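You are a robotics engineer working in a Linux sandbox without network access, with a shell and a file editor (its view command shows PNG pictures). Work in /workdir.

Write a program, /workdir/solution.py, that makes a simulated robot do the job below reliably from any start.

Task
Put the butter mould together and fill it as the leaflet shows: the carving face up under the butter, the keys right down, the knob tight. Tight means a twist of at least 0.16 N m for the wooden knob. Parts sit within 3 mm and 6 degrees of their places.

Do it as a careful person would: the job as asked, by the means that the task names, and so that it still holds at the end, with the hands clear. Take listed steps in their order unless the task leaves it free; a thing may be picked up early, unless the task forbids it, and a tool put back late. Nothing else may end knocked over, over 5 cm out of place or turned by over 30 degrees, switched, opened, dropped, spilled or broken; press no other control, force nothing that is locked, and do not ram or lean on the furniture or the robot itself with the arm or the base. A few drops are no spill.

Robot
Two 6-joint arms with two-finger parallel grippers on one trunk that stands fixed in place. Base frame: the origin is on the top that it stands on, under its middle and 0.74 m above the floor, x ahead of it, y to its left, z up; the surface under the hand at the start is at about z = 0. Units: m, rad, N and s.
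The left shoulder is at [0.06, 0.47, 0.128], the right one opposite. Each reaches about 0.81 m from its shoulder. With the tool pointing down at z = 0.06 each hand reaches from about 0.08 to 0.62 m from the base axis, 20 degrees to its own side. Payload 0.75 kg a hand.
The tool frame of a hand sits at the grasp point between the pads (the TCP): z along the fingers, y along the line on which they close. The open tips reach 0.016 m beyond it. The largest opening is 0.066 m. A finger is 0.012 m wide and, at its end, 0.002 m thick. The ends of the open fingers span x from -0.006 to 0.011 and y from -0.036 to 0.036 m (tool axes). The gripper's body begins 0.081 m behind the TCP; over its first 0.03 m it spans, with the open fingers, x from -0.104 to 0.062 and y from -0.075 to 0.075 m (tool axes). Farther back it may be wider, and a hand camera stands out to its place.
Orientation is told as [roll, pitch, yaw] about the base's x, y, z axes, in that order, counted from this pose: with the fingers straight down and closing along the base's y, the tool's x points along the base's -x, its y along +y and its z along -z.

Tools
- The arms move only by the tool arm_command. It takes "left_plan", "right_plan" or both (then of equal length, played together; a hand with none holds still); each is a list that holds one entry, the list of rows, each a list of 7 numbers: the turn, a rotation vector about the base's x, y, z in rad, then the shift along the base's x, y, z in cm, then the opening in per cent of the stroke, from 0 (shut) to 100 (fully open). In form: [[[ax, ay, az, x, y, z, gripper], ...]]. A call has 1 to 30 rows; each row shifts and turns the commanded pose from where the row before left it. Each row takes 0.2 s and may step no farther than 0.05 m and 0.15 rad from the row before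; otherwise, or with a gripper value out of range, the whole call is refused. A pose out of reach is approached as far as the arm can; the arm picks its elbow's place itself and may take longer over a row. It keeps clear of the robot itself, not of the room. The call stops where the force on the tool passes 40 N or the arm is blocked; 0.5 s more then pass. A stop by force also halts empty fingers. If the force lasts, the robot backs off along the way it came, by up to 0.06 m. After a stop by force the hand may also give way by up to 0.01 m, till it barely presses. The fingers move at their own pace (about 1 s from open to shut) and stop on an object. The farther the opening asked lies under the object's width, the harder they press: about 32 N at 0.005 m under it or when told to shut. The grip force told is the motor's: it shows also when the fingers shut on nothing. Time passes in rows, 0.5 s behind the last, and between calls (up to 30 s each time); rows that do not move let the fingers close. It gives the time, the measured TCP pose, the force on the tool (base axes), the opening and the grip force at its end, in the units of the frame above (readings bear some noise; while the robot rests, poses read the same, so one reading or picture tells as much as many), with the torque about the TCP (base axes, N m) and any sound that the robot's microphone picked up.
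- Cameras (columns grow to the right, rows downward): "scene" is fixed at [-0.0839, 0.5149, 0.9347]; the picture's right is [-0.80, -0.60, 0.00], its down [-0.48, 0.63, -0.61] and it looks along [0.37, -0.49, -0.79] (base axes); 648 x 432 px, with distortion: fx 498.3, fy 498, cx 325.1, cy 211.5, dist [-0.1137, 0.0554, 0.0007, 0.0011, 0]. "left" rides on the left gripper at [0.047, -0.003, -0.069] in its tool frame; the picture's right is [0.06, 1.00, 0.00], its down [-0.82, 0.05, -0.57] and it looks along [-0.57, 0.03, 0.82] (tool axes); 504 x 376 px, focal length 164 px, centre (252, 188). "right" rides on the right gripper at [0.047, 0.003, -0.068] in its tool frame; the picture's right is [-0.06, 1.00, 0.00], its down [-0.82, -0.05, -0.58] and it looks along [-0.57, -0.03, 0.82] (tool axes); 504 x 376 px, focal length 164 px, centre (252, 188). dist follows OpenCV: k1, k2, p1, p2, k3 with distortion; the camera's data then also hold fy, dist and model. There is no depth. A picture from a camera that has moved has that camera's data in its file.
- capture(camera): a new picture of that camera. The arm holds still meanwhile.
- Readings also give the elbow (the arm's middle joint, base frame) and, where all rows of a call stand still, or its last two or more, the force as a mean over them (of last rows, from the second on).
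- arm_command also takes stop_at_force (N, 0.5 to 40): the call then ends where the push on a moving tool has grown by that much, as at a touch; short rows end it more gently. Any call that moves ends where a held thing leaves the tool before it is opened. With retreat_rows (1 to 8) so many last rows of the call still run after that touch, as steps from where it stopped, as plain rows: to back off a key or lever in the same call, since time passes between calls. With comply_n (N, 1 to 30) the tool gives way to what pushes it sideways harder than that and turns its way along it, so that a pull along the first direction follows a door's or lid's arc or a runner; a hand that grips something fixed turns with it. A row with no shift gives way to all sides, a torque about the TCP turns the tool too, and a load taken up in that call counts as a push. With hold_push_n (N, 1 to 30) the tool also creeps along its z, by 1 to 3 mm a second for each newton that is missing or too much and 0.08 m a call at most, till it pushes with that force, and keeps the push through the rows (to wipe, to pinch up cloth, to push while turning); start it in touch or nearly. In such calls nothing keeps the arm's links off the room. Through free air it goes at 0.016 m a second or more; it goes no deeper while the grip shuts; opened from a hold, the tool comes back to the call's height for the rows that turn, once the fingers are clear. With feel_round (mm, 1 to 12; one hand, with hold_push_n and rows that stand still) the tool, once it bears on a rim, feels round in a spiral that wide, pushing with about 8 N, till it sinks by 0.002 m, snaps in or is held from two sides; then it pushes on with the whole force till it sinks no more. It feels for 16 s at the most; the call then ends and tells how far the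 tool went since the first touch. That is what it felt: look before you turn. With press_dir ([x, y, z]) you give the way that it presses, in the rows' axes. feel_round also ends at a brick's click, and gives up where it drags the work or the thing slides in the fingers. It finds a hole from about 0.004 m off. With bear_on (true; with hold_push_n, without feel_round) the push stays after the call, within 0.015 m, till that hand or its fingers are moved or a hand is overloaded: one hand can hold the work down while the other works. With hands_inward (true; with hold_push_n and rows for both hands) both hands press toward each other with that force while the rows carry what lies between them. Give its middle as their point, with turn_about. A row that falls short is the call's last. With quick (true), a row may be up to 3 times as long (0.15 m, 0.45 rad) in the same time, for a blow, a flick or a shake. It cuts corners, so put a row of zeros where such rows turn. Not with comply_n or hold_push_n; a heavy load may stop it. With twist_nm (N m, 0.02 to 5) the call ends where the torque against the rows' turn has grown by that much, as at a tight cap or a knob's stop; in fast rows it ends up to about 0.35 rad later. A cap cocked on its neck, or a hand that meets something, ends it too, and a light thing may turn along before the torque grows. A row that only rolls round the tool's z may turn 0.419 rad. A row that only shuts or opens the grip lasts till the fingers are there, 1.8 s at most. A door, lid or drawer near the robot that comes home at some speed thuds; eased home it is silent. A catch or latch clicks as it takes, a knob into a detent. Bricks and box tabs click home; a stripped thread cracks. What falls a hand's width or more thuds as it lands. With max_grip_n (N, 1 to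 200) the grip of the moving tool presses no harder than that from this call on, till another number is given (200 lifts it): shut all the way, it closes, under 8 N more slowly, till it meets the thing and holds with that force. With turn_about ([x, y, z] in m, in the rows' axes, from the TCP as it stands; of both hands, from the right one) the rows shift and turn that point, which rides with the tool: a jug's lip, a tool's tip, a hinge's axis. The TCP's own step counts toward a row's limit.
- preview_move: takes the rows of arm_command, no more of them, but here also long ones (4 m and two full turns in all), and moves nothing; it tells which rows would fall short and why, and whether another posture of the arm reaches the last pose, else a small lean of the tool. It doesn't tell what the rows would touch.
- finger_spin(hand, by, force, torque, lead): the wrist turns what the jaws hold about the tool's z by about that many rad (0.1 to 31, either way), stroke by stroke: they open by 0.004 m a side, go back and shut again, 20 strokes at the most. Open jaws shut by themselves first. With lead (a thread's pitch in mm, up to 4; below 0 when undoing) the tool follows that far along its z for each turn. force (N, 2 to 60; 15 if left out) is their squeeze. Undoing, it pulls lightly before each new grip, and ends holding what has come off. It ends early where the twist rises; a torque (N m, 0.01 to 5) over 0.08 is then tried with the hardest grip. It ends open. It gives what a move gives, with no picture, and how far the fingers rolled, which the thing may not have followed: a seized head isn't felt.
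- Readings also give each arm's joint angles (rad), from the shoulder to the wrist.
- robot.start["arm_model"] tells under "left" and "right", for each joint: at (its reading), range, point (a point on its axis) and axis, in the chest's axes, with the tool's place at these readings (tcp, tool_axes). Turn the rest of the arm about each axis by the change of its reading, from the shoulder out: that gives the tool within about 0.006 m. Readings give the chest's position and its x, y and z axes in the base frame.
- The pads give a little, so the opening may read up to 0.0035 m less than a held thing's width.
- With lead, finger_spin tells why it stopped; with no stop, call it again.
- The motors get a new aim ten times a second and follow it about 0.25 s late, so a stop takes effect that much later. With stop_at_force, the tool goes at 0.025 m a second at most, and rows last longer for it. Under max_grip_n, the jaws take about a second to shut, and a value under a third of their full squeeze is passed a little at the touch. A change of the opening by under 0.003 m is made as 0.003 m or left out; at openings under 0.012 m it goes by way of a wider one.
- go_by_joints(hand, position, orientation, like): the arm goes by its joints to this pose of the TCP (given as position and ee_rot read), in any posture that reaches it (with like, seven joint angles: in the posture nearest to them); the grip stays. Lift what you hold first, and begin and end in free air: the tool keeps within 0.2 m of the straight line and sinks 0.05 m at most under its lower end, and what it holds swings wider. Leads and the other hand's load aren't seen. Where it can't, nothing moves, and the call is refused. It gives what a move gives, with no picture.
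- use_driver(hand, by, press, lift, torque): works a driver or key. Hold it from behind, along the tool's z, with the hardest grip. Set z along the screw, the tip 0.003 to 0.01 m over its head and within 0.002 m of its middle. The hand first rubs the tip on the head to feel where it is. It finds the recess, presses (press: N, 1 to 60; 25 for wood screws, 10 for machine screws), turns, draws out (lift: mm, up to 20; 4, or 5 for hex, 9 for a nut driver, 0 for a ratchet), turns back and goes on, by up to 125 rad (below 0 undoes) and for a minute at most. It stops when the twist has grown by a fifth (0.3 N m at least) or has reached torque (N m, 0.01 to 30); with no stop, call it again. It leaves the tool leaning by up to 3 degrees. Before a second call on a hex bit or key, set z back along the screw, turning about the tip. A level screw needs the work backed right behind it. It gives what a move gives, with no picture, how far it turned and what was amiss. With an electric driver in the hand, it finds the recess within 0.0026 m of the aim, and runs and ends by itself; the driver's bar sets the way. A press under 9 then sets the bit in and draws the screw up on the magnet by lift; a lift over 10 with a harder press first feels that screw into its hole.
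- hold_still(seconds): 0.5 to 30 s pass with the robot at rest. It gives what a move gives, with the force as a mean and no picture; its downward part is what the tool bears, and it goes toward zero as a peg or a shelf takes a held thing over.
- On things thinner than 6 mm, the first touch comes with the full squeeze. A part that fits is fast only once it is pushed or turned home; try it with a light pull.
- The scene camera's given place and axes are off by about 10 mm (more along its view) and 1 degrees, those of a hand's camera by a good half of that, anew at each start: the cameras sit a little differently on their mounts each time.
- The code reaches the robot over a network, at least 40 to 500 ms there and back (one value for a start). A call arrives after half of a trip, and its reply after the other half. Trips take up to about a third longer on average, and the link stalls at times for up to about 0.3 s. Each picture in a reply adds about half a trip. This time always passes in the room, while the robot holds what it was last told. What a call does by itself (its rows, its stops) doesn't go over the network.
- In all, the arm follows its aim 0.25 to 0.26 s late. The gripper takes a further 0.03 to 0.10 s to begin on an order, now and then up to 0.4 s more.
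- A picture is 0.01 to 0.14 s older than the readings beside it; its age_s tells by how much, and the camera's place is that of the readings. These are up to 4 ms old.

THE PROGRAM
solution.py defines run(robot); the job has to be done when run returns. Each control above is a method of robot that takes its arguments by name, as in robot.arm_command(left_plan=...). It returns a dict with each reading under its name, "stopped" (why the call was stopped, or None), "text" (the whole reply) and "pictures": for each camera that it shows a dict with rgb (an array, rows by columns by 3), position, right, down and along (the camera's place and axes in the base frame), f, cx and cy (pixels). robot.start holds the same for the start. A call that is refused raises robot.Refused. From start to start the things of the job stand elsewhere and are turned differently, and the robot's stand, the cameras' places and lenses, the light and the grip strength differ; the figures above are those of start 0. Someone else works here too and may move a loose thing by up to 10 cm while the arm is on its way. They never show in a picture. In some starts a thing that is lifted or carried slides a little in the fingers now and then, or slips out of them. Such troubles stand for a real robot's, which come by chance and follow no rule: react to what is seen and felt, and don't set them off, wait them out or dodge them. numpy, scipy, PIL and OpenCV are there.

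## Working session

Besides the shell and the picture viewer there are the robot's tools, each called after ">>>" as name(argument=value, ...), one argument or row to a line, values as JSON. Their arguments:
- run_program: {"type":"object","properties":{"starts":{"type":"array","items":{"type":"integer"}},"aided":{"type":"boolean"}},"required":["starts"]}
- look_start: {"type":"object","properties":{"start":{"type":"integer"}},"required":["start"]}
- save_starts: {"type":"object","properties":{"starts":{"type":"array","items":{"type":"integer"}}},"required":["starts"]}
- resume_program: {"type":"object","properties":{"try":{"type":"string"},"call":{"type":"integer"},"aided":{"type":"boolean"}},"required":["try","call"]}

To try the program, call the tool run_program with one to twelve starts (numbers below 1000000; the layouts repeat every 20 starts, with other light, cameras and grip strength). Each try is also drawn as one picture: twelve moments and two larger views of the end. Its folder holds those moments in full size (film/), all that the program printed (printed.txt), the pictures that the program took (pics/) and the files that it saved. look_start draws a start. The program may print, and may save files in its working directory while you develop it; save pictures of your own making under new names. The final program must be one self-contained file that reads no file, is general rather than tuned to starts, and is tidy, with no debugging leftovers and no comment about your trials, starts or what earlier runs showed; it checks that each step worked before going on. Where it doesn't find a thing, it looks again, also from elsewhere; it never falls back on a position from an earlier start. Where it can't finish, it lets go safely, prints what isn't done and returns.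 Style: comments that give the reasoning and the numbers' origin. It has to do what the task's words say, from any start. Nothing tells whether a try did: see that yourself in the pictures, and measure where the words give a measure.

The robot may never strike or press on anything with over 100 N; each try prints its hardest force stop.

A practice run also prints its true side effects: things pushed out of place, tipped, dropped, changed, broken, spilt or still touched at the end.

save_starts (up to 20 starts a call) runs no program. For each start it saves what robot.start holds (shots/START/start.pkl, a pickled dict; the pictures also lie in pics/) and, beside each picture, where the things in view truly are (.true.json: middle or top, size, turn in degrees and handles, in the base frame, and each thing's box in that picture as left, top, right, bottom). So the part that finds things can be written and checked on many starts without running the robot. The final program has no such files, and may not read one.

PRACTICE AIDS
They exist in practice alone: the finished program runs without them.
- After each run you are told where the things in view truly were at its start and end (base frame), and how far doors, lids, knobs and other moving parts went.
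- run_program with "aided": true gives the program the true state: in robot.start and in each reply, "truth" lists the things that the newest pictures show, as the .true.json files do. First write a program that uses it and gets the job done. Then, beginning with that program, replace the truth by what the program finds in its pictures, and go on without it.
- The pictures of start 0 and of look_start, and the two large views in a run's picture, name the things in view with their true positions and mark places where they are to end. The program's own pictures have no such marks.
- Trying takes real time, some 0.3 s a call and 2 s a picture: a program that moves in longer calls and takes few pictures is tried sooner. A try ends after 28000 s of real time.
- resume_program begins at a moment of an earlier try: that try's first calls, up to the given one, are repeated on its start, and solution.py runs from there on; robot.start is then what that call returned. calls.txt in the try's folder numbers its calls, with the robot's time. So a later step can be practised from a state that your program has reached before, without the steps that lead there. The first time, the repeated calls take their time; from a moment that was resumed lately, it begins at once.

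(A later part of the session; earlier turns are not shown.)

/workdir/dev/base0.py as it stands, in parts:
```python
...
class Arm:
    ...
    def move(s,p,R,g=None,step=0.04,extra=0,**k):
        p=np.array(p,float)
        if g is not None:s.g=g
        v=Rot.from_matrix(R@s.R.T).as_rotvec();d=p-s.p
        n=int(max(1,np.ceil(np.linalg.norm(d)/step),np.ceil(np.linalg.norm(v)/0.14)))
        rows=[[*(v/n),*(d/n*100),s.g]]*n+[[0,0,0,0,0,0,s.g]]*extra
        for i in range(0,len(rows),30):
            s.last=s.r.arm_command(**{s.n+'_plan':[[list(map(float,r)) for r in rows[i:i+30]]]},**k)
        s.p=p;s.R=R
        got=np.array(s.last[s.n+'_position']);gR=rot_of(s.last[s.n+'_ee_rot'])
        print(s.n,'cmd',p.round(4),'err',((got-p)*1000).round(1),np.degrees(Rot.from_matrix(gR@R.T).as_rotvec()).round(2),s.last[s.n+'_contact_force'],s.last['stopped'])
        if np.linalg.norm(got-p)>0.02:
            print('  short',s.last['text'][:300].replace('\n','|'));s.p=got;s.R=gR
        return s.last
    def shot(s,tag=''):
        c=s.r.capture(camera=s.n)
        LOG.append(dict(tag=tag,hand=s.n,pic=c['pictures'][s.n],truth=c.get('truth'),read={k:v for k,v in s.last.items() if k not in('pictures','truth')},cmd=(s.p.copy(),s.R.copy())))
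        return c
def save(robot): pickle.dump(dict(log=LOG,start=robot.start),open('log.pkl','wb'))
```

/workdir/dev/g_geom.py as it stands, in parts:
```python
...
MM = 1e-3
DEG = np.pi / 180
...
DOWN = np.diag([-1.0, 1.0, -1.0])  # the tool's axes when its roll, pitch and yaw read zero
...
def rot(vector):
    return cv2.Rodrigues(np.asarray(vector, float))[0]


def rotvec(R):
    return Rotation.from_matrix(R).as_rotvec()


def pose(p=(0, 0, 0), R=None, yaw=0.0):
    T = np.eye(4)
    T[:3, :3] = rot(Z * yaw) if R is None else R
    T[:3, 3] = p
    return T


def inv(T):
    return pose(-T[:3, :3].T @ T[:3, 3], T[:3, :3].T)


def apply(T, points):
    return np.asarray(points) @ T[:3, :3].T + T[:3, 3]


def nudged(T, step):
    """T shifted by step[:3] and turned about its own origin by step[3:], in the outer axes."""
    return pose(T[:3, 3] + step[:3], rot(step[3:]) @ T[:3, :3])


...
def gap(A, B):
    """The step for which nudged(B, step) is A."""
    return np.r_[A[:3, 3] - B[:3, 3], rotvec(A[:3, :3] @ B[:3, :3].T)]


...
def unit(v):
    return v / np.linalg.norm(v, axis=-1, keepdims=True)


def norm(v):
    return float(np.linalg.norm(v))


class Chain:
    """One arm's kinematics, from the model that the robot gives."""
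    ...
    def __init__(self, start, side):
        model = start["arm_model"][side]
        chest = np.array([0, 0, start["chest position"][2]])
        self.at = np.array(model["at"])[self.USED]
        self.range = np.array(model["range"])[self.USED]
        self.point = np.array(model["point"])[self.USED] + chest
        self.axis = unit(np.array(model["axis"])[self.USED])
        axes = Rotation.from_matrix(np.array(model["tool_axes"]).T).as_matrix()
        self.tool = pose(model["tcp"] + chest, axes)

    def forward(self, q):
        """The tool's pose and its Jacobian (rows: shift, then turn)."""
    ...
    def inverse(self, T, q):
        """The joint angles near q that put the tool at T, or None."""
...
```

View /workdir/pics/a.png

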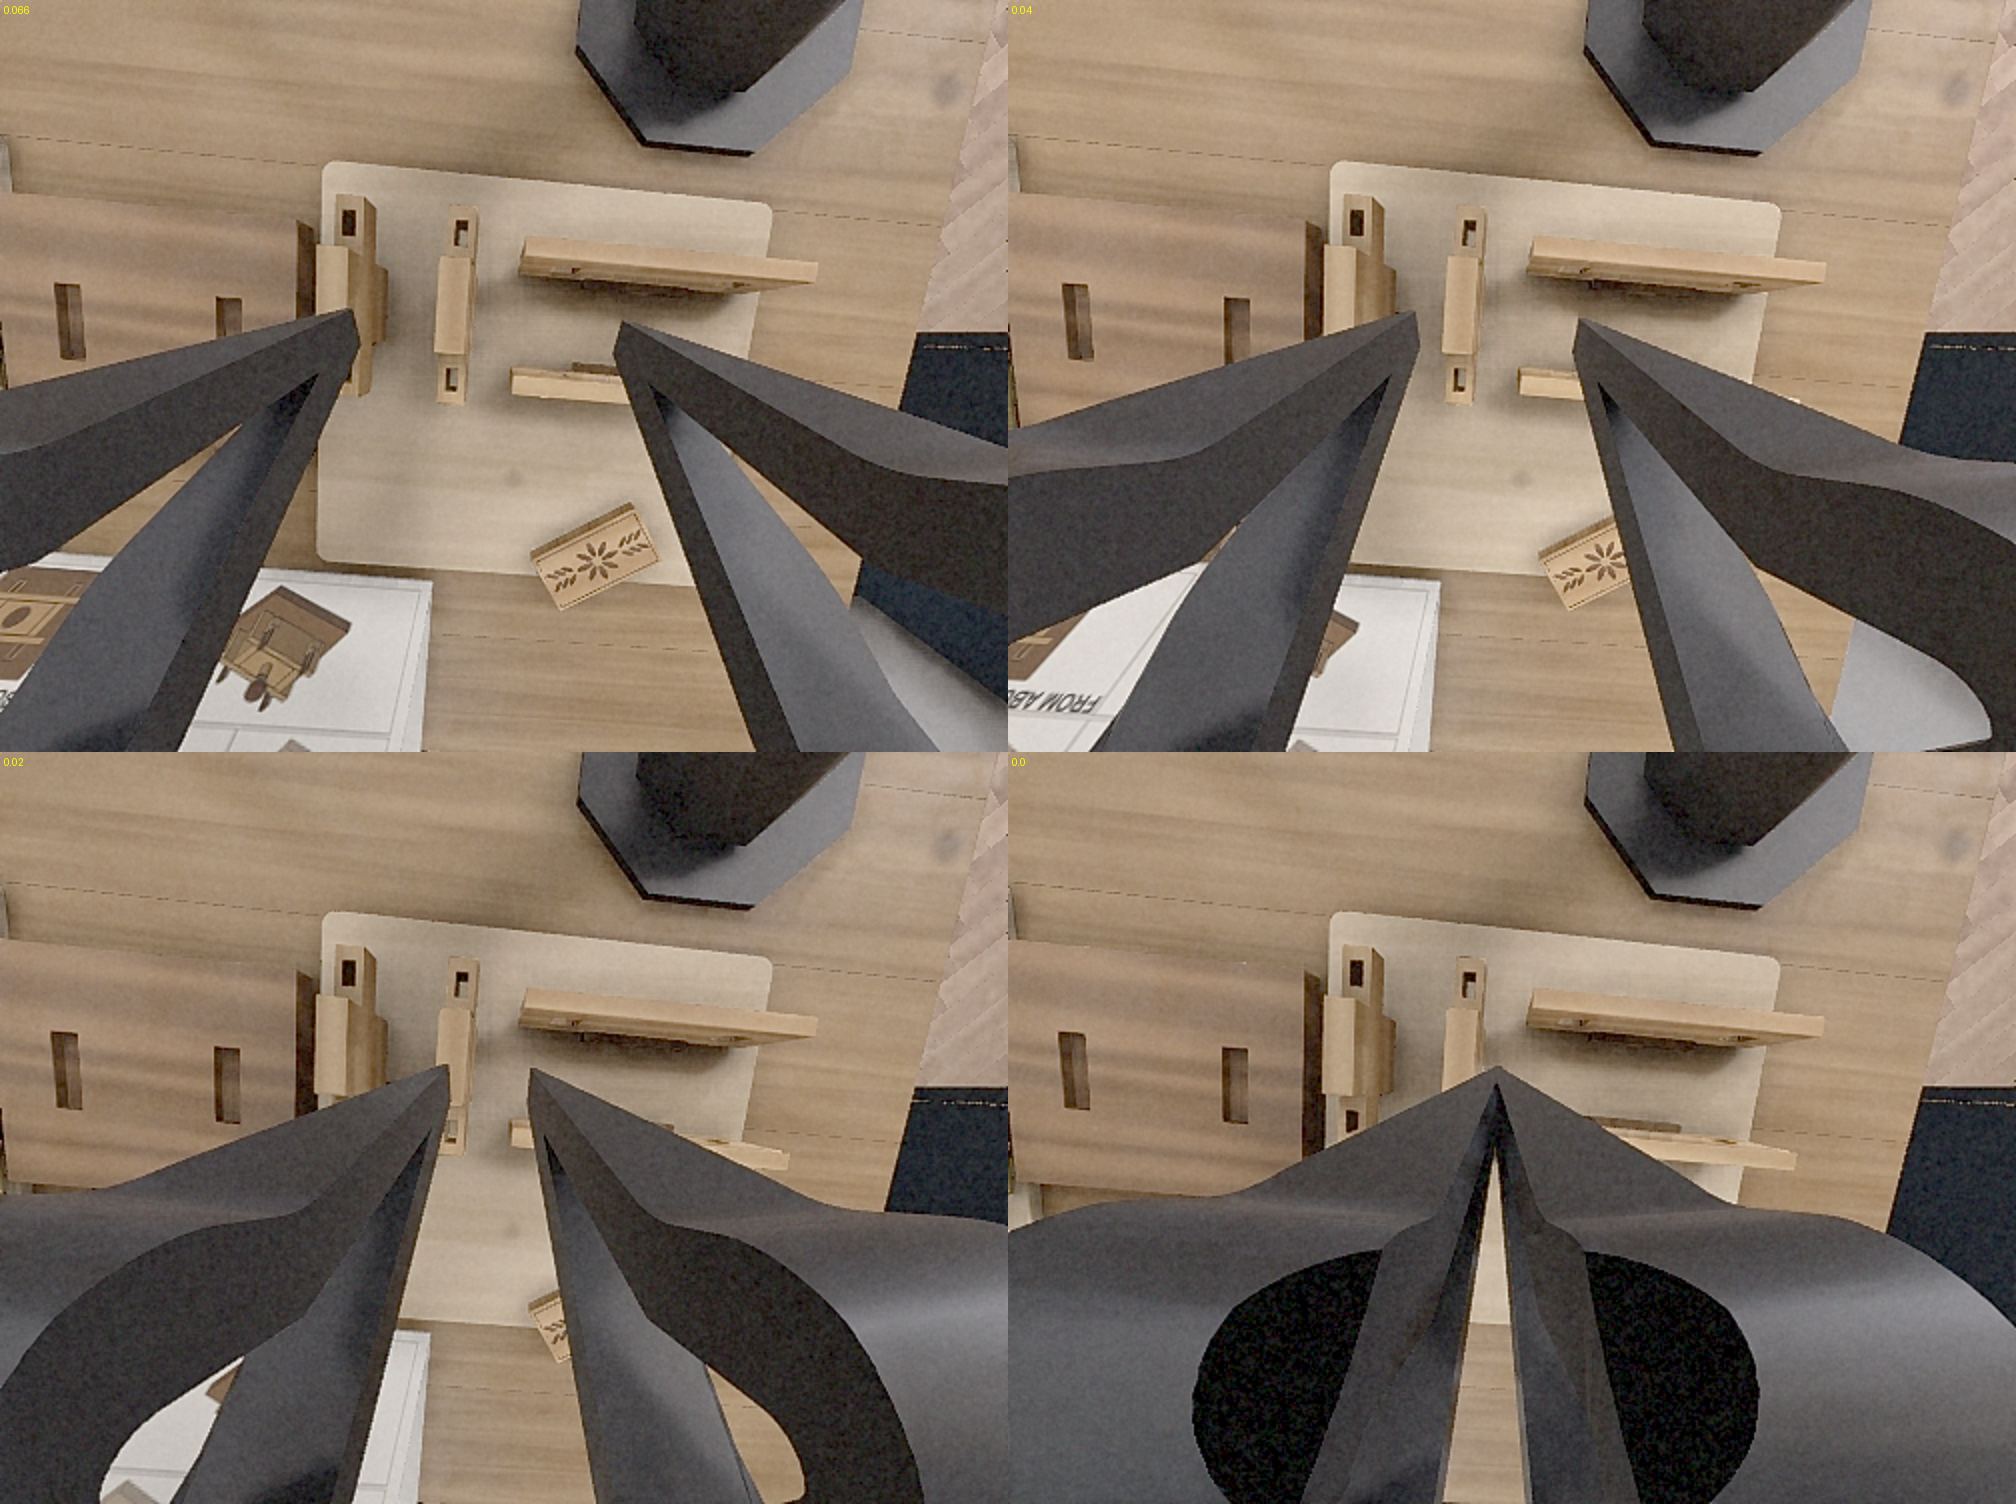

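```bash
cd /workdir; cat > dev/g_shape.py <<'EOF'


# ---------------------------------------------------------------- shapes

def box(x, y, z):
    """The corners of a box, in mm; a single number stands for that much to either side."""
    spans = [(-s, s) if np.isscalar(s) else s for s in (x, y, z)]
    return np.array([[a, b, c] for a in spans[0] for b in spans[1] for c in spans[2]], float)


def slab(outline, half):
    """An outline of (x, z) points, drawn out along y."""
    return np.array([[x, y, z] for x, z in outline for y in (-half, half)], float)


def turned(profile, sides=24):
    """A turned piece from (radius, z) points."""
    angles = np.arange(sides) * 2 * np.pi / sides
    return np.array([[r * np.cos(a), r * np.sin(a), z] for r, z in profile for a in angles])


def rounded(x, y, radius, levels):
    """A plate with round corners; levels are (inset, z) pairs."""
    angles = np.linspace(0, np.pi / 2, 5)
    return np.array([[sx * (x - radius + (radius - inset) * np.cos(a)),
                      sy * (y - radius + (radius - inset) * np.sin(a)), z]
                     for inset, z in levels for sx in (-1, 1) for sy in (-1, 1) for a in angles])


def rectangle(x, y, z):
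    c = box(x, y, (z, z))[[0, 2, 6, 4]]
    return [(c[i], c[(i + 1) % 4]) for i in range(4)]


class Solid:
    """A convex piece: the points x with normal . x + offset <= 0 for all its faces."""

    def __init__(self, corners):
        self.hull = ConvexHull(corners)
        planes = np.unique(self.hull.equations.round(7), axis=0)
        self.normal, self.offset = planes[:, :3], planes[:, 3]
        self.centre = corners.mean(0)
        self.radius = np.linalg.norm(corners - self.centre, axis=1).max()

    def depth(self, points):
        """How far inside the points lie (below zero: at least that far outside)."""
        return -(points @ self.normal.T + self.offset).max(1)

    def edges(self):
        h = self.hull
        for i, neighbours in enumerate(h.neighbors):
            for k, j in enumerate(neighbours):
                if j > i and h.equations[i, :3] @ h.equations[j, :3] < 0.99999:
                    a, b = h.points[np.delete(h.simplices[i], k)]
                    yield a, b, h.equations[i, :3], h.equations[j, :3]

    def hides(self, eye, points):
        """Which lines of sight pass through the piece, shrunk a little so that it spares its own edges."""
        ray = points - eye
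        along = np.clip(ray @ (self.centre - eye) / (ray * ray).sum(1), 0, 1)
        near = np.linalg.norm(eye + along[:, None] * ray - self.centre, axis=1) < self.radius
        if near.any():
            slope = ray[near] @ self.normal.T + 1e-12
            cut = -(self.normal @ eye + self.offset + 0.1 * MM) / slope
            enter = np.where(slope < 0, cut, 0).max(1)
            leave = np.where(slope > 0, cut, 1).min(1)
            near[near] = np.maximum(enter, 0) < np.minimum(leave, 1)
        return near


class Shape:
    """A rigid thing made of convex pieces (mm), with a point on each mm of its edges.

    marks are edges that lie in an upward face: the rim of a shallow slot, a sheet of paper.
    """

    def __init__(self, *pieces, marks=()):
        self.solids = [Solid(p * MM) for p in pieces]
        self.corners = np.vstack(pieces) * MM
        runs = [self._run(a * MM, b * MM, Z, Z, 1.0) for a, b in marks]
        for solid in self.solids:
            others = [s for s in self.solids if s is not solid]
            for a, b, n1, n2 in solid.edges():
                # Where faces meet at under 40 degrees, the edge shows only as an outline.
                run = self._run(a, b, n1, n2, float(n1 @ n2 < np.cos(40 * DEG)))
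                # An edge is gone where another piece lies against one of its faces.
                free = np.ones(len(run), bool)
                for face, other_face in ((n1, n2), (n2, n1)):
                    probe = run[:, :3] + 0.05 * MM * (face - unit(other_face - face * (n1 @ n2)))
                    for other in others:
                        free &= other.depth(probe) < 0
                runs.append(run[free])
        self.edge = np.concatenate([np.full(len(r), i) for i, r in enumerate(runs)])
        table = np.vstack(runs)
        self.points, self.steps, self.n1, self.n2 = (table[:, i:i + 3] for i in (0, 3, 6, 9))
        self.crease = table[:, 12] > 0

    @staticmethod
    def _run(a, b, n1, n2, crease):
        count = max(1, round(norm(b - a) / MM))
        points = a + np.outer((np.arange(count) + 0.5) / count, b - a)
        return np.c_[points, np.tile(np.r_[(b - a) / count, n1, n2, crease], (count, 1))]

    def depth(self, points):
        return np.max([s.depth(points) for s in self.solids], axis=0)

    def hides(self, eye, points):
        hidden = np.zeros(len(points), bool)
        for solid in self.solids:
            hidden |= solid.hides(eye, points)
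        return hidden


class Body:
    """A shape at a pose in the base frame."""

    def __init__(self, shape, T, name=""):
        self.shape, self.T, self.name = shape, T, name

    def hides(self, eye, points):
        back = inv(self.T)
        return self.shape.hides(apply(back, eye), apply(back, points))

    def depth(self, points):
        return self.shape.depth(apply(inv(self.T), points))
EOF
cat > dev/g_vision.py <<'EOF'


# ---------------------------------------------------------------- fitting shapes to pictures

class View:
    """A hand camera's picture; T is the camera's pose (right, down, along), which fits refine."""

    def __init__(self, picture):
        self.rgb = np.asarray(picture["rgb"])
        self.f, self.centre = picture["f"], np.array([picture["cx"], picture["cy"]]) - 0.5
        self.size = np.array(self.rgb.shape[1::-1])
        axes = np.array([picture["right"], picture["down"], picture["along"]]).T
        self.told = pose(picture["position"], Rotation.from_matrix(axes).as_matrix())
        self.T = self.told
        self.blind = np.zeros(self.rgb.shape[:2], bool)  # where the fingers are
        # Wood on wood differs more in hue than in brightness, so the hue counts extra.
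        mix = np.array([[1 / 3, 1 / 3, 1 / 3], [0.9, -0.9, 0], [0.45, 0.45, -0.9]], np.float32)
        self.colour = cv2.GaussianBlur(self.rgb.astype(np.float32) @ mix.T, (0, 0), 0.7)
        self.gx = cv2.Scharr(self.colour, cv2.CV_32F, 1, 0) / 32
        self.gy = cv2.Scharr(self.colour, cv2.CV_32F, 0, 1) / 32

    def project(self, points):
        local = (points - self.T[:3, 3]) @ self.T[:3, :3]
        depth = np.maximum(local[..., 2:], 1e-4)
        return self.f * local[..., :2] / depth + self.centre, local[..., 2]

    def rays(self, uv):
        return np.c_[(uv - self.centre) / self.f, np.ones(len(uv))] @ self.T[:3, :3].T

    def shows(self, uv, depth):
        inside = (depth > 0.015) & np.all((uv > 3) & (uv < self.size - 4), axis=-1)
        pixel = np.where(inside[..., None], uv + 0.5, 0).astype(int)
        return inside & ~self.blind[pixel[..., 1], pixel[..., 0]]

    def contrast(self, uv, normal):
        """The colour's slope across the edges, less a part of its slope along them."""
        where = uv.astype(np.float32)
        gx, gy = (cv2.remap(g, where, None, cv2.INTER_LINEAR) for g in (self.gx, self.gy))
        nx, ny = normal[..., :1], normal[..., 1:]
        across, along = gx * nx + gy * ny, gy * nx - gx * ny
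        return np.sqrt(np.maximum((across ** 2).sum(-1) - (along ** 2).sum(-1), 0))


class Edges:
    """The edge points of a body that a view shows, about `spacing` pixels apart."""

    def __init__(self, view, body, others=(), spacing=2.5):
        self.view, self.body = view, body
        s, eye = body.shape, view.T[:3, 3]
        to_eye = apply(inv(body.T), eye) - s.points
        front1, front2 = (s.n1 * to_eye).sum(1) > 0, (s.n2 * to_eye).sum(1) > 0
        index = np.flatnonzero((front1 != front2) | (front1 & s.crease))
        uv, depth = view.project(apply(body.T, s.points[index]))
        step = view.project(apply(body.T, s.points[index] + s.steps[index]))[0] - uv
        shown = view.shows(uv, depth)
        length = np.cumsum(np.linalg.norm(step, axis=1) * shown)
        keep = np.flatnonzero(shown & (np.diff(np.floor(length / spacing), prepend=0) > 0))
        for other in (body, *others):
            if len(keep):
                keep = keep[~other.hides(eye, apply(body.T, s.points[index[keep]]))]
        self.index, self.uv = index[keep], uv[keep]
        self.local = s.points[self.index]
        self.normal = unit(step[keep] @ np.array([[0.0, 1], [-1, 0]]))
        self.outline = (front1 != front2)[self.index]

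    def __len__(self):
        return len(self.index)

    def search(self, reach):
        """Notes up to four places across each edge point where the picture has an edge."""
        offsets = np.arange(-reach - 1, reach + 1.1, 0.5)
        uv = self.uv[:, None] + offsets[:, None] * self.normal[:, None]
        c = self.view.contrast(uv, self.normal[:, None])
        before, peak, after = c[:, :-2], c[:, 1:-1], c[:, 2:]
        is_peak = (peak > before) & (peak >= after) & self.view.shows(uv[:, 1:-1], np.ones(peak.shape))
        place = offsets[1:-1] + 0.25 * (after - before) / np.maximum(2 * peak - before - after, 1e-6)
        # Grain and noise give slopes of 1 to 2 grey levels a pixel, true edges 4 and more.
        weight = is_peak * peak ** 2 / (peak ** 2 + 4.0 ** 2) * (1 + peak / 20)
        best = np.argsort(-weight, axis=1)[:, :4]
        self.found, self.weight = (np.take_along_axis(a, best, 1) for a in (place, weight))

    def misses(self, sigma):
        """For each point: how far (px) the picture's edge lies off, and how surely it is that edge."""
        world = apply(self.body.T, self.local)
        uv, depth = self.view.project(world)
        off = self.found - ((uv - self.uv) * self.normal).sum(1)[:, None]
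        share = self.weight * np.exp(-0.5 * (off / sigma) ** 2)
        total = share.sum(1) + 1e-9
        # How the point moves along its normal as it is shifted in the base frame.
        lean = -((uv - self.view.centre) * self.normal).sum(1)
        slope = np.c_[self.view.f * self.normal, lean] / depth[:, None] @ self.view.T[:3, :3].T
        return (share * off).sum(1) / total, total / (total + 0.2), slope, world

    def support(self):
        """The share of the edge points that have an edge of the picture within about a pixel."""
        if not len(self):
            return 0.0
        self.search(2)
        return float(self.misses(0.8)[1].mean())


def spread(shift, turn):
    """Standard deviations of a pose (mm and degrees; one number, or one for each axis)."""
    return np.r_[np.ones(3) * shift * MM, np.ones(3) * turn * DEG]


def fit(views, bodies, free, reaches=(6, 3, 2), hiding=()):
    """Moves the free views and bodies till the bodies' edges lie on those of the pictures.

    free maps each to the spread of its present pose. Returns their covariances.
    """
    slot = {item: slice(6 * i, 6 * i + 6) for i, item in enumerate(free)}
    start = {item: item.T for item in free}
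    prior = np.concatenate([1 / np.maximum(s, 1e-6) ** 2 for s in free.values()])
    for reach in reaches:
        seen = [Edges(v, b, [o for o in (*bodies, *hiding) if o is not b], max(2.5, reach / 2))
                for v in views for b in bodies if v in free or b in free]
        seen = [e for e in seen if len(e)]
        for e in seen:
            e.search(reach)
        for sigma in np.geomspace(reach / 2, max(0.5, reach / 5), 4).repeat(2):
            H = np.diag(prior)
            g = prior * np.concatenate([gap(start[item], item.T) for item in free])
            for e in seen:
                off, sure, slope, world = e.misses(sigma)
                J = np.zeros((len(e), len(prior)))
                for item, sign in ((e.body, 1), (e.view, -1)):
                    if item in slot:
                        J[:, slot[item]] = sign * np.c_[slope, np.cross(world - item.T[:3, 3], slope)]
                # Neighbouring points share their errors, so each counts as twice as noisy.
                weighted = J.T * (sure / (2 * sigma) ** 2)
                H += weighted @ J
                g += weighted @ off
            step = np.linalg.solve(H, g)
            for item in free:
                item.T = nudged(item.T, step[slot[item]])
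    covariance = np.linalg.inv(H)
    return {item: covariance[slot[item], slot[item]] for item in free}
EOF
cat > dev/g_models.py <<'EOF'


# ---------------------------------------------------------------- the kit
# Sizes in mm, measured in close pictures. Each part's origin is the middle of its underside,
# and its axes are those that it has in the finished mould, whose length runs along y.

SLOT_Y = 59.0
PLINTH = Shape(box(90, 110, (0, 22)),
               marks=[e for s in (-1, 1) for e in rectangle(24, (s * SLOT_Y - 10.5, s * SLOT_Y + 10.5), 22)])


def _end_board():
    pieces = [box(28, 9, (30, 70)), box(22, 9, (0, 30))]
    for s in (-1, 1):
        z = (30, 48)
        pieces += [box((s * 28, s * 40), 9, z), box((s * 56, s * 64), 9, z),
                   box((s * 40, s * 56), (4, 9), z), box((s * 40, s * 56), (-9, -4), z)]
    return Shape(*pieces)


def _side_board():
    pieces = [box(6, 90, (0, 21)), box(6, 90, (41, 62)), box(6, 49, (21, 41))]
    return Shape(*pieces, *[box(6, (s * 69, s * 90), (21, 41)) for s in (-1, 1)])


END_BOARD, SIDE_BOARD = _end_board(), _side_board()
KEY = Shape(slab([(-9.5, 0), (3, 0), (5, 36), (-9.5, 36)], 3.5),
            slab([(-9.5, 36), (9.5, 36), (9.5, 66), (8, 70), (4, 72), (-9.5, 72)], 3.5))
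BLOCK = Shape(box(27.5, 49.5, (0, 12)))
BUTTER = Shape(rounded(26, 48, 4, [(4, 0), (1.2, 1.2), (0, 4), (0, 34), (1.2, 36.8), (4, 38)]))
PRESSER = Shape(box(27, 49, (0, 10)), turned([(11, 10), (11, 34)]), turned([(4, 34), (4, 44)], 12))
KNOB = Shape(turned([(10, 0), (10, 13)]), turned([(10, 13), (17, 17), (18, 22), (18, 28), (16, 32), (10, 33)]))
TRAY = rounded(165, 175, 10, [(0, 0), (0, 10)])
MOULD_TRAY = Shape(TRAY, *[box((x + s * 6.5, x + s * 12.5), (35, 105), (10, 22)) for x in (-100, -15) for s in (-1, 1)])
BUTTER_TRAY = Shape(TRAY, *[box((-112 - 13, -112 + 10), (y - 9, y + 9), (10, 32)) for y in (125, 65, 5, -55)],
                    marks=rectangle((-40, 46), (25, 145), 10))
EOF
cat > dev/lib.py <<'EOF'
import pickle,sys,os
for _f in ('g_geom','g_shape','g_models','g_vision'):
    exec(compile(open(f'/workdir/dev/{_f}.py').read(),_f,'exec'))
from PIL import Image,ImageDraw
np.set_printoptions(linewidth=200,suppress=True,precision=2)
def truth_bodies(things):
    out=[]
    M={'mould plinth':PLINTH,'end board':END_BOARD,'side board':SIDE_BOARD,'walnut key':KEY,'carved block':BLOCK,'butter block':BUTTER,'presser plate':PRESSER,'wooden knob':KNOB,'mould board':MOULD_TRAY,'butter board':BUTTER_TRAY}
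    for t in things:
        if t['name'] in M:
            c=t['centre'];out.append(Body(M[t['name']],pose([c[0],c[1],t['foot_top_z'][0]],yaw=(t['yaw']+90)*DEG),t['name']))
    return out
def start_truth(s):
    import json
    return json.load(open(f'/workdir/shots/{s%20}/pics/000_scene.true.json'))['things']
def overlay(view,bodies,scale=2,crop=None,gamma=0.8,sp=2.5,blind=False):
    a=(255*(view.rgb/255.)**gamma).astype(np.uint8)
    if blind: a=np.where(view.blind[...,None],a//2+np.array([60,0,0],np.uint8),a)
    x0,y0,x1,y1=crop or (0,0,*view.size)
    im=Image.fromarray(a).crop((x0,y0,x1,y1)).resize((int((x1-x0)*scale),int((y1-y0)*scale)),Image.BICUBIC);d=ImageDraw.Draw(im)
    for b in bodies:
        e=Edges(view,b,[o for o in bodies if o is not b],sp)
        for (u,v) in (e.uv+0.5-[x0,y0])*scale: d.rectangle([u-0.5,v-0.5,u+0.5,v+0.5],fill=(0,255,255))
    return np.array(im)
def grid(ims,out='/workdir/pics/a.png',cols=2,labels=None):
    H=max(i.shape[0] for i in ims);W=max(i.shape[1] for i in ims)
    im=Image.new('RGB',(W*cols,H*((len(ims)+cols-1)//cols)))
    for i,a in enumerate(ims):
        p=Image.fromarray(a)
        if labels is not None: ImageDraw.Draw(p).text((4,4),str(labels[i]),fill=(255,255,0))
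        im.paste(p,((i%cols)*W,(i//cols)*H))
    im.save(out)
def dark_mask(v):
    g=cv2.GaussianBlur(v.rgb,(0,0),1.5).astype(int)
    m=((g.max(2)<75)&(g[...,0]-g[...,2]<12))|(g.max(2)<35)
    m=cv2.morphologyEx(m.astype(np.uint8),cv2.MORPH_OPEN,np.ones((7,7)))
    n,l=cv2.connectedComponents(m);keep=set(l[:,0])|set(l[:,-1])|set(l[-1]);keep.discard(0)
    return cv2.dilate(np.isin(l,list(keep)).astype(np.uint8),np.ones((7,7)))>0
EOF
cat > dev/t1.py <<'EOF'
exec(open('/workdir/dev/lib.py').read())
import time
D=pickle.load(open('runs/004_start18/log.pkl','rb'))['log'];B=truth_bodies(start_truth(18))
ims=[]
for i in (13,17,33,48):
    v=View(D[i]['pic']);v.blind=dark_mask(v);t=time.time()
    fit([v],B,{v:spread(8,4)},(20,12,6,3,2))
    g=gap(v.T,v.told);print(i,time.time()-t,g[:3]*1000,g[3:]/DEG)
    ims.append(overlay(v,B,scale=1.8))
grid(ims)
EOF
python3 dev/t1.py
```

```text
13 0.15683865547180176 [5.65 2.27 7.41] [-0.73  3.73  2.56]
17 0.12519383430480957 [10.14 10.45  7.04] [-1.13  4.21  2.3 ]
33 0.17133188247680664 [ 4.69  2.66 -1.27] [ 2.07 -2.03 -1.63]
48 0.14817404747009277 [-2.4  -2.77 -1.17] [ 2.77 -1.19 -1.8 ]
```

View /workdir/pics/a.png

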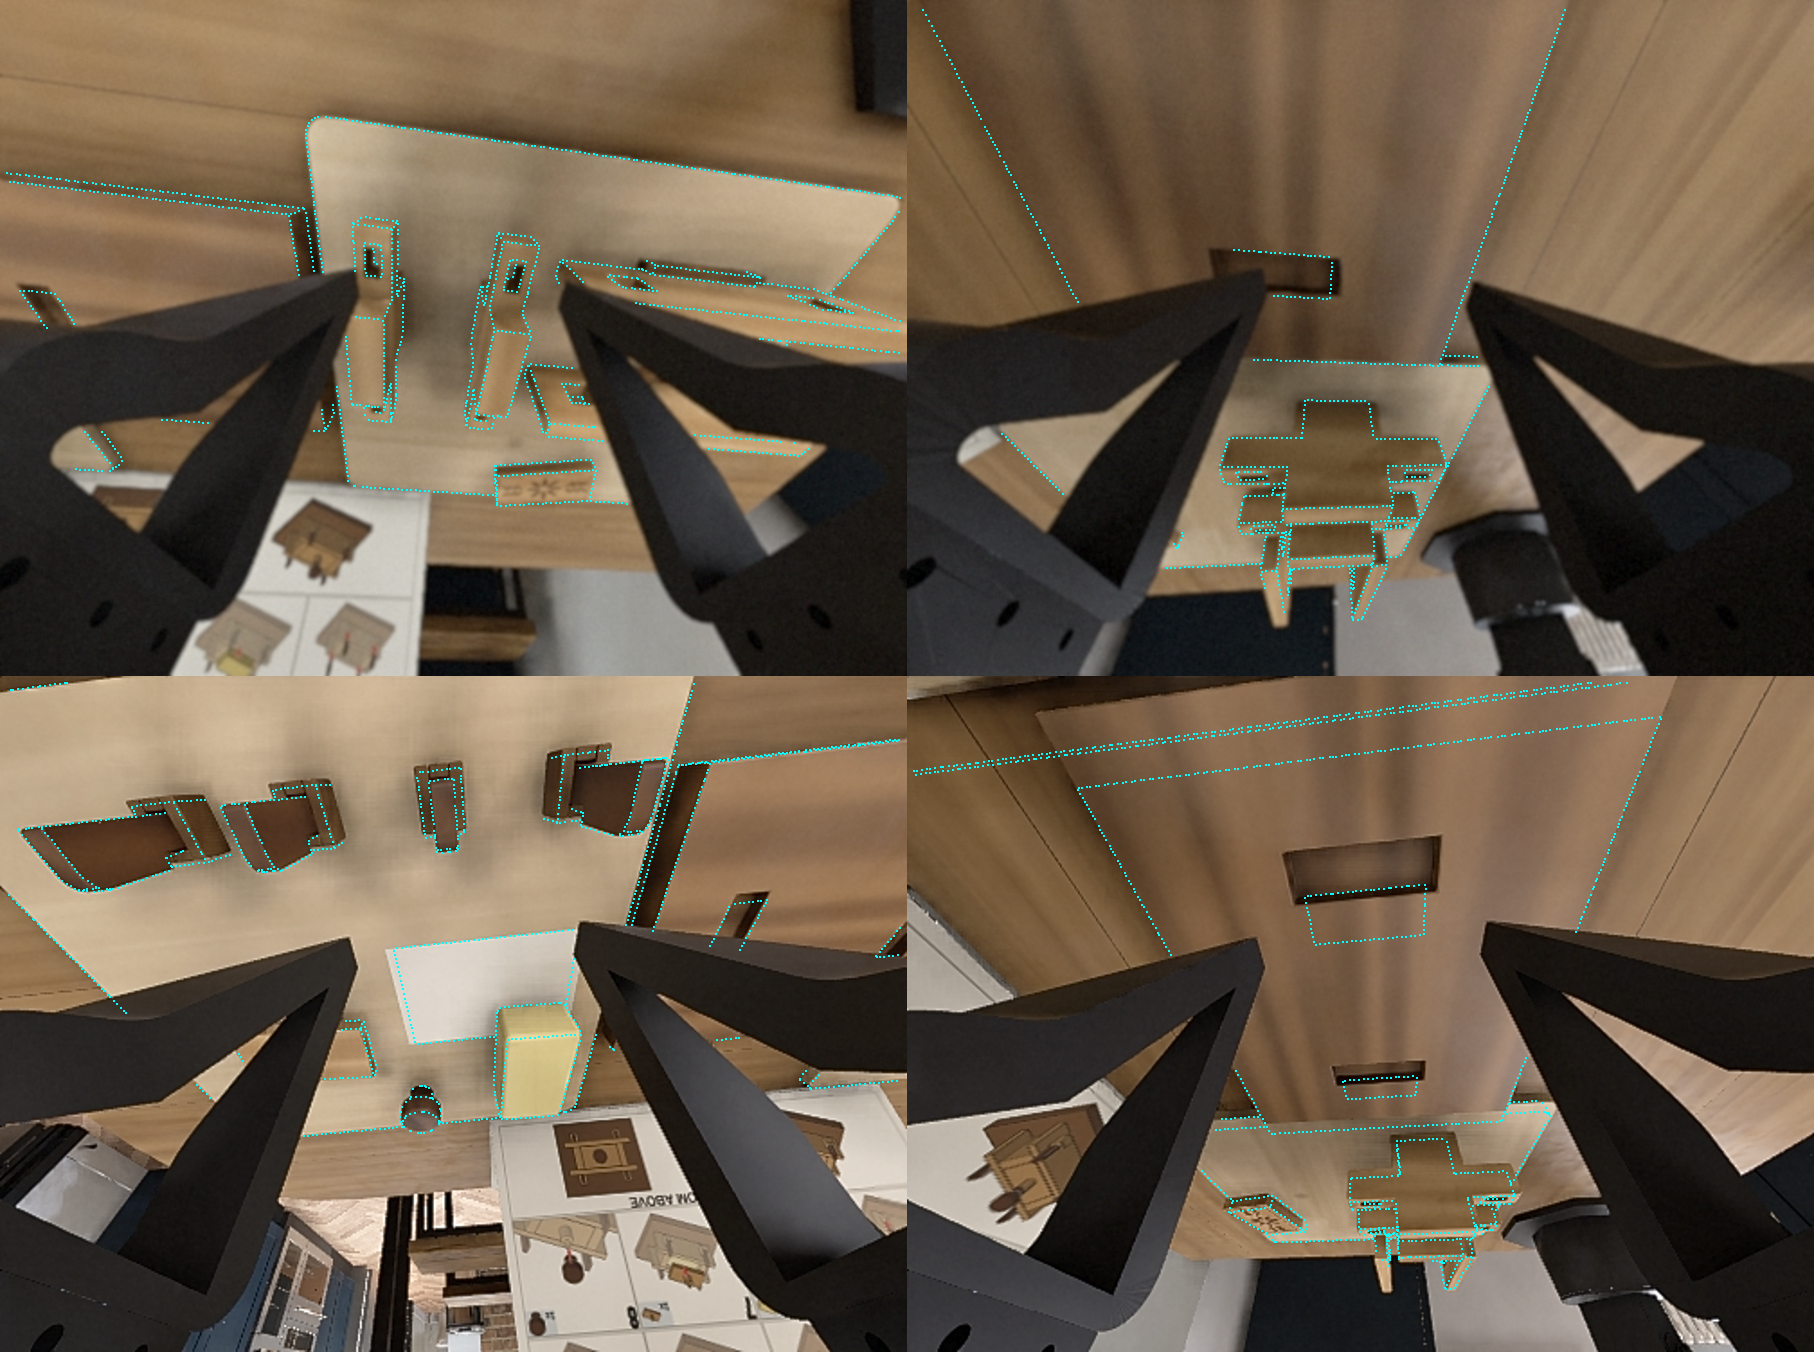

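```bash
cd /workdir; cat dev/g_geom.py dev/base0.py | grep -v "^def rv" | sed 's/^        print(s.n/        0 and print(s.n/; s/print(.  short.*;s.p=got/s.p=got/' > solution.py; cat >> solution.py <<'EOF'
def run(robot):
    L=Arm(robot,'left');Rr=Arm(robot,'right')
    y0=[t for t in robot.start['truth'] if t['name']=='mould plinth'][0]['centre'][1]
    L.move([0.28,0.45,0.2],np.eye(3));Rr.move([0.28,-0.45,0.2],np.eye(3))
    rng=np.random.default_rng(int(robot.start['left_position'][0]*1e4))
    for A,sg in((L,1),(Rr,-1)):
        h=A.n;ch=Chain(robot.start,h);k=0
        while k<45:
            q=np.array(A.last[h+'_joint angles'])[Chain.USED]
            P=np.array([rng.uniform(0.22,0.44),y0+sg*rng.uniform(-0.08,0.42),rng.uniform(0.125,0.16)])
            yaw=rng.uniform(-2.0,2.0) if k%3 else rng.uniform(-.2,.2)
            R=rot(np.r_[rng.normal(0,0.2,2),0])@rot(Z*yaw)
            if P[0]>0.40 and abs(yaw)<1: continue
            T0=pose(A.p,A.R@DOWN);T1=pose(P,R@DOWN);g=gap(T1,T0);ok=np.linalg.norm(g[3:])<2.6
            for t in np.linspace(0,1,8)[1:]:
                q=ch.inverse(nudged(T0,g*t),q) if ok else None
                ok=q is not None and q[2]>0.4 and q[4]>0.4
            if not ok: continue
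            k+=1
            A.move(P+[0,0,0.02],R);A.move(P,R,extra=3);A.shot('cal')
        A.move([0.3,sg*0.3,0.2],np.eye(3));A.move([0.28,sg*0.45,0.2],np.eye(3))
    save(robot)
EOF
```

```text
(no output)
```

>>> run_program(
  starts=[1,15,18],
  aided=true,
)

```text
start 1: the program ran to its end; ended at 501 s after 276 calls; force stops 0; side effects: none; picture: runs/007_start1/film.png
truly, at the start (base frame, m): mould plinth middle [0.335, 0.015, 0.011], turned -90.0 degrees; end board middle [0.302, 0.25, 0.045], turned -90.0 degrees; side board middle [0.262, 0.38, 0.041], turned -90.0 degrees; end board middle [0.302, 0.18, 0.045], turned -90.0 degrees; side board middle [0.347, 0.38, 0.041], turned -90.0 degrees; walnut key middle [0.25, -0.155, 0.046], turned -90.0 degrees; walnut key middle [0.25, -0.215, 0.046], turned -90.0 degrees; walnut key middle [0.25, -0.275, 0.046], turned -90.0 degrees; walnut key middle [0.25, -0.335, 0.046], turned -90.0 degrees; carved block middle [0.453, 0.277, 0.016], turned 24.0 degrees; butter block middle [0.365, -0.195, 0.029], turned -90.0 degrees; presser plate middle [0.334, -0.331, 0.032], turned -70.0 degrees; wooden knob middle [0.472, -0.26, 0.027], turned -90.0 degrees; butter board middle [0.362, -0.28, 0.016], turned -90.0 degrees; mould board middle [0.362, 0.31, 0.011], turned -90.0 degrees; butter mould leaflet middle [0.636, 0.022, 0.133], turned -90.0 degrees
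truly, at the end (base frame, m): mould plinth middle [0.335, 0.015, 0.011], turned -90.0 degrees; end board middle [0.302, 0.25, 0.045], turned -90.0 degrees; side board middle [0.262, 0.38, 0.041], turned -90.0 degrees; end board middle [0.302, 0.18, 0.045], turned -90.0 degrees; side board middle [0.347, 0.38, 0.041], turned -90.0 degrees; walnut key middle [0.25, -0.155, 0.046], turned -90.0 degrees; walnut key middle [0.25, -0.215, 0.046], turned -90.0 degrees; walnut key middle [0.25, -0.275, 0.046], turned -90.0 degrees; walnut key middle [0.25, -0.335, 0.046], turned -90.0 degrees; carved block middle [0.453, 0.277, 0.016], turned 24.0 degrees; butter block middle [0.365, -0.195, 0.029], turned -90.0 degrees; presser plate middle [0.334, -0.331, 0.032], turned -70.0 degrees; wooden knob middle [0.472, -0.26, 0.027], turned -90.0 degrees; mould board middle [0.362, 0.31, 0.011], turned -90.0 degrees; butter board middle [0.362, -0.28, 0.016], turned -90.0 degrees

start 15: the program ran to its end; ended at 432 s after 276 calls; force stops 0; side effects: none; picture: runs/007_start15/film.png
truly, at the start (base frame, m): mould plinth middle [0.335, 0.065, 0.011], turned -90.0 degrees; end board middle [0.302, 0.3, 0.045], turned -90.0 degrees; side board middle [0.262, 0.43, 0.041], turned -90.0 degrees; end board middle [0.302, 0.23, 0.045], turned -90.0 degrees; side board middle [0.347, 0.43, 0.041], turned -90.0 degrees; walnut key middle [0.251, -0.105, 0.046], turned -90.0 degrees; walnut key middle [0.25, -0.165, 0.046], turned -90.0 degrees; walnut key middle [0.25, -0.225, 0.046], turned -90.0 degrees; walnut key middle [0.25, -0.285, 0.046], turned -90.0 degrees; carved block middle [0.499, 0.428, 0.016], turned -57.0 degrees; butter block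 middle [0.393, -0.087, 0.029], turned 180.0 degrees; presser plate middle [0.328, -0.394, 0.032], turned -164.0 degrees; wooden knob middle [0.442, -0.22, 0.027], turned -108.0 degrees; butter board middle [0.362, -0.23, 0.016], turned -90.0 degrees; mould board middle [0.362, 0.36, 0.011], turned -90.0 degrees; butter mould leaflet middle [0.638, 0.076, 0.133], turned -90.0 degrees
truly, at the end (base frame, m): mould plinth middle [0.335, 0.065, 0.011], turned -90.0 degrees; end board middle [0.302, 0.3, 0.045], turned -90.0 degrees; side board middle [0.262, 0.43, 0.041], turned -90.0 degrees; end board middle [0.302, 0.23, 0.045], turned -90.0 degrees; side board middle [0.347, 0.43, 0.041], turned -90.0 degrees; walnut key middle [0.251, -0.105, 0.046], turned -90.0 degrees; walnut key middle [0.25, -0.165, 0.046], turned -90.0 degrees; walnut key middle [0.25, -0.225, 0.046], turned -90.0 degrees; walnut key middle [0.25, -0.285, 0.046], turned -90.0 degrees; carved block middle [0.499, 0.428, 0.016], turned -57.0 degrees; butter block middle [0.393, -0.087, 0.029], turned 180.0 degrees; presser plate middle [0.328, -0.394, 0.032], turned -164.0 degrees; wooden knob middle [0.442, -0.22, 0.027], turned -108.0 degrees; mould board middle [0.362, 0.36, 0.011], turned -90.0 degrees; butter board middle [0.362, -0.23, 0.016], turned -90.0 degrees

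start 18: the program ran to its end; ended at 362 s after 276 calls; force stops 0; side effects: none; picture: runs/007_start18/film.png
truly, at the start (base frame, m): mould plinth middle [0.335, 0.015, 0.011], turned -90.0 degrees; end board middle [0.302, 0.25, 0.045], turned -90.0 degrees; side board middle [0.262, 0.38, 0.041], turned -90.0 degrees; end board middle [0.302, 0.18, 0.045], turned -90.0 degrees; side board middle [0.347, 0.38, 0.041], turned -90.0 degrees; walnut key middle [0.251, -0.155, 0.046], turned -90.0 degrees; walnut key middle [0.25, -0.215, 0.046], turned -90.0 degrees; walnut key middle [0.25, -0.275, 0.046], turned -90.0 degrees; walnut key middle [0.25, -0.335, 0.046], turned -90.0 degrees; carved block middle [0.49, 0.342, 0.016], turned 102.0 degrees; butter block middle [0.425, -0.164, 0.029], turned -2.0 degrees; presser plate middle [0.401, -0.341, 0.032], turned -94.0 degrees; wooden knob middle [0.472, -0.26, 0.027], turned -90.0 degrees; butter board middle [0.362, -0.28, 0.016], turned -90.0 degrees; mould board middle [0.362, 0.31, 0.011], turned -90.0 degrees; butter mould leaflet middle [0.635, 0.015, 0.133], turned -90.0 degrees
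truly, at the end (base frame, m): mould plinth middle [0.335, 0.015, 0.011], turned -90.0 degrees; end board middle [0.302, 0.25, 0.045], turned -90.0 degrees; side board middle [0.262, 0.38, 0.041], turned -90.0 degrees; end board middle [0.302, 0.18, 0.045], turned -90.0 degrees; side board middle [0.347, 0.38, 0.041], turned -90.0 degrees; walnut key middle [0.251, -0.155, 0.046], turned -90.0 degrees; walnut key middle [0.25, -0.215, 0.046], turned -90.0 degrees; walnut key middle [0.25, -0.275, 0.046], turned -90.0 degrees; walnut key middle [0.25, -0.335, 0.046], turned -90.0 degrees; carved block middle [0.49, 0.342, 0.016], turned 102.0 degrees; butter block middle [0.425, -0.164, 0.029], turned -2.0 degrees; presser plate middle [0.401, -0.341, 0.032], turned -94.0 degrees; wooden knob middle [0.472, -0.26, 0.027], turned -90.0 degrees; mould board middle [0.362, 0.31, 0.011], turned -90.0 degrees; butter board middle [0.362, -0.28, 0.016], turned -90.0 degrees
```

```bash
cd /workdir; cat > dev/t2.py <<'EOF'
exec(open('/workdir/dev/lib.py').read())
from scipy.optimize import least_squares
run=sys.argv[1];s=int(run.split('start')[1])
P=pickle.load(open(run+'/log.pkl','rb'));D=P['log'];B=truth_bodies(start_truth(s))
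rng=np.random.default_rng(0)
def score(v):
    t=n=0
    for b in B:
        e=Edges(v,b,[o for o in B if o is not b],3)
        if len(e): t+=e.support()*len(e);n+=len(e)
    return t/max(n,1)
out=[]
for h in('left','right'):
    ch=Chain(P['start'],h);E=[e for e in D if e['hand']==h];V=[];Q=[]
    Xs=[inv(pose(e['read'][h+'_position'],Rotation.from_euler('xyz',e['read'][h+'_ee_rot']).as_matrix()@DOWN))@View(e['pic']).told for e in E]
    Xc=nudged(Xs[0],np.median([gap(x,Xs[0]) for x in Xs],0));print(h,Xc[:3,3]*1000,rotvec(Xc[:3,:3])/DEG)
    for e in E:
        v=View(e['pic']);v.blind=dark_mask(v);V.append(v)
        Q.append(ch.inverse(v.told@inv(Xc),np.array(e['read'][h+'_joint angles'])[Chain.USED]))
    def pred(x,q): return ch.forward(q+x[:6])[0]@nudged(Xc,x[6:12])
    x=np.zeros(12);best=[(0,None)]*len(V)
    for it in range(3):
        for i,v in enumerate(V):
            for k in range(2 if it==0 else 1):
                v.T=nudged(pred(x,Q[i]),rng.normal(size=6)*spread(4,1.5)*k)
                fit([v],B,{v:spread(8,3)},(20,12,6,3,2) if it==0 else (8,4,2));sc=score(v)
                if sc>best[i][0]:best[i]=(sc,v.T)
        def res(x): return np.concatenate([gap(best[i][1],pred(x,Q[i]))/spread(2,0.5) for i in range(len(V))]+[x[:6]/0.05,x[6:]/spread(6,1)])
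        x=least_squares(res,x,loss='cauchy').x
        r=res(x)[:6*len(V)].reshape(-1,6)*[2,2,2,.5,.5,.5]
        print(h,it,'dq',x[:6]/DEG,'cam',x[6:9]*1000,x[9:]/DEG,'mad',1.48*np.median(abs(r),0),'score',np.percentile([b[0] for b in best],[0,10,50]))
    out+=[dict(hand=h,q=Q[i],T=best[i][1],score=best[i][0],pic=E[i]['pic'],Xc=Xc,read=E[i]['read']) for i in range(len(V))]
pickle.dump(dict(views=out,start=P['start'],s=s),open(run+'/cams.pkl','wb'))
EOF
export OMP_NUM_THREADS=1 OPENBLAS_NUM_THREADS=1; (python3 dev/t2.py runs/007_start1; python3 dev/t2.py runs/007_start18) > /tmp/a & python3 dev/t2.py runs/007_start15; wait; cat /tmp/a
```

```text
left [ 46.75  -2.37 -68.41] [-28.07 -26.47  83.69]
left 0 dq [-0.25 -0.53  0.94  1.44 -1.47  1.32] cam [-3.74  2.77  8.64] [-1.04 -0.24 -0.19] mad [0.81 1.28 0.92 0.11 0.14 0.06] score [0.65 0.7  0.77]
left 1 dq [-0.26 -0.54  0.95  1.45 -1.48  1.29] cam [-3.77  2.72  8.64] [-1.04 -0.23 -0.18] mad [0.86 1.27 0.92 0.11 0.18 0.06] score [0.65 0.71 0.77]
left 2 dq [-0.26 -0.54  0.95  1.45 -1.48  1.29] cam [-3.76  2.72  8.64] [-1.04 -0.23 -0.19] mad [0.84 1.27 0.93 0.11 0.17 0.07] score [0.65 0.71 0.77]
right [ 46.77   2.77 -67.83] [-26.84 -28.58  90.26]
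right 0 dq [-1.92 -0.68  0.13  4.66  0.91  1.61] cam [ 5.25  2.17 -8.17] [-0.58 -0.19  0.11] mad [3.48 2.6  2.08 0.44 0.9  0.29] score [0.34 0.36 0.61]
right 1 dq [-1.85 -0.67  0.23  4.62  0.79  1.79] cam [ 5.92  1.97 -9.28] [-0.56 -0.22  0.12] mad [2.13 0.94 0.61 0.17 0.18 0.08] score [0.64 0.71 0.75]
right 2 dq [-1.85 -0.67  0.23  4.62  0.79  1.79] cam [ 5.92  1.97 -9.29] [-0.56 -0.22  0.12] mad [2.12 0.93 0.61 0.17 0.18 0.08] score [0.64 0.71 0.75]
left [ 46.88  -2.16 -68.34] [-28.04 -26.46  83.62]
left 0 dq [ 1.06 -0.54  0.9  -0.84 -2.32  1.05] cam [ 3.05 -3.17  5.  ] [-0.18  0.53 -0.06] mad [1.12 2.1  1.08 0.15 0.21 0.1 ] score [0.43 0.71 0.77]
left 1 dq [ 1.06 -0.54  0.94 -0.84 -2.36  1.05] cam [ 3.08 -3.17  4.96] [-0.2   0.52 -0.06] mad [1.04 1.99 1.05 0.13 0.2  0.09] score [0.68 0.72 0.77]
left 2 dq [ 1.06 -0.54  0.94 -0.84 -2.36  1.05] cam [ 3.09 -3.17  4.97] [-0.2   0.52 -0.06] mad [1.02 1.99 1.06 0.13 0.19 0.09] score [0.68 0.72 0.77]
right [ 46.8    3.02 -67.69] [-26.81 -28.53  90.2 ]
right 0 dq [ 2.31 -0.1   0.22 -4.65 -1.57 -1.4 ] cam [2.28 0.73 5.88] [ 0.17  0.21 -0.15] mad [3.14 1.65 0.96 0.27 0.3  0.12] score [0.35 0.44 0.75]
right 1 dq [ 2.33 -0.26  0.33 -4.75 -1.58 -1.42] cam [2.26 1.2  6.27] [ 0.23  0.26 -0.17] mad [2.23 0.7  0.69 0.13 0.2  0.06] score [0.7  0.73 0.77]
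right 2 dq [ 2.33 -0.25  0.32 -4.75 -1.57 -1.42] cam [2.25 1.2  6.27] [ 0.23  0.26 -0.17] mad [2.23 0.69 0.7  0.13 0.2  0.06] score [0.7  0.73 0.77]
left [ 47.41  -3.22 -68.39] [-28.1  -26.43  83.64]
left 0 dq [-1.95 -0.09 -0.12  3.48  1.36 -0.45] cam [-3.67 -1.75 -3.5 ] [-0.57  0.39  0.1 ] mad [2.5  2.08 1.34 0.31 0.23 0.09] score [0.59 0.66 0.71]
left 1 dq [-1.94 -0.17 -0.06  3.47  1.34 -0.43] cam [-3.87 -1.99 -3.39] [-0.59  0.43  0.1 ] mad [2.54 2.01 1.17 0.31 0.23 0.09] score [0.6  0.67 0.71]
left 2 dq [-1.94 -0.17 -0.06  3.47  1.33 -0.43] cam [-3.88 -2.   -3.39] [-0.59  0.43  0.1 ] mad [2.52 2.   1.18 0.31 0.23 0.09] score [0.6  0.67 0.71]
right [ 47.44   2.84 -67.88] [-26.88 -28.52  90.19]
right 0 dq [ 0.9  -0.75  1.06 -0.14 -2.96  2.38] cam [-7.46 -3.29  0.28] [-0.11 -0.33  0.23] mad [1.31 1.38 2.07 0.18 0.3  0.08] score [0.34 0.64 0.74]
right 1 dq [ 0.88 -0.77  1.05 -0.12 -2.9   2.36] cam [-7.49 -3.34  0.48] [-0.14 -0.32  0.23] mad [1.18 1.49 1.97 0.14 0.22 0.07] score [0.64 0.69 0.75]
right 2 dq [ 0.88 -0.77  1.05 -0.12 -2.9   2.36] cam [-7.5  -3.34  0.49] [-0.14 -0.32  0.23] mad [1.2  1.49 1.96 0.14 0.22 0.07] score [0.64 0.69 0.75]
```

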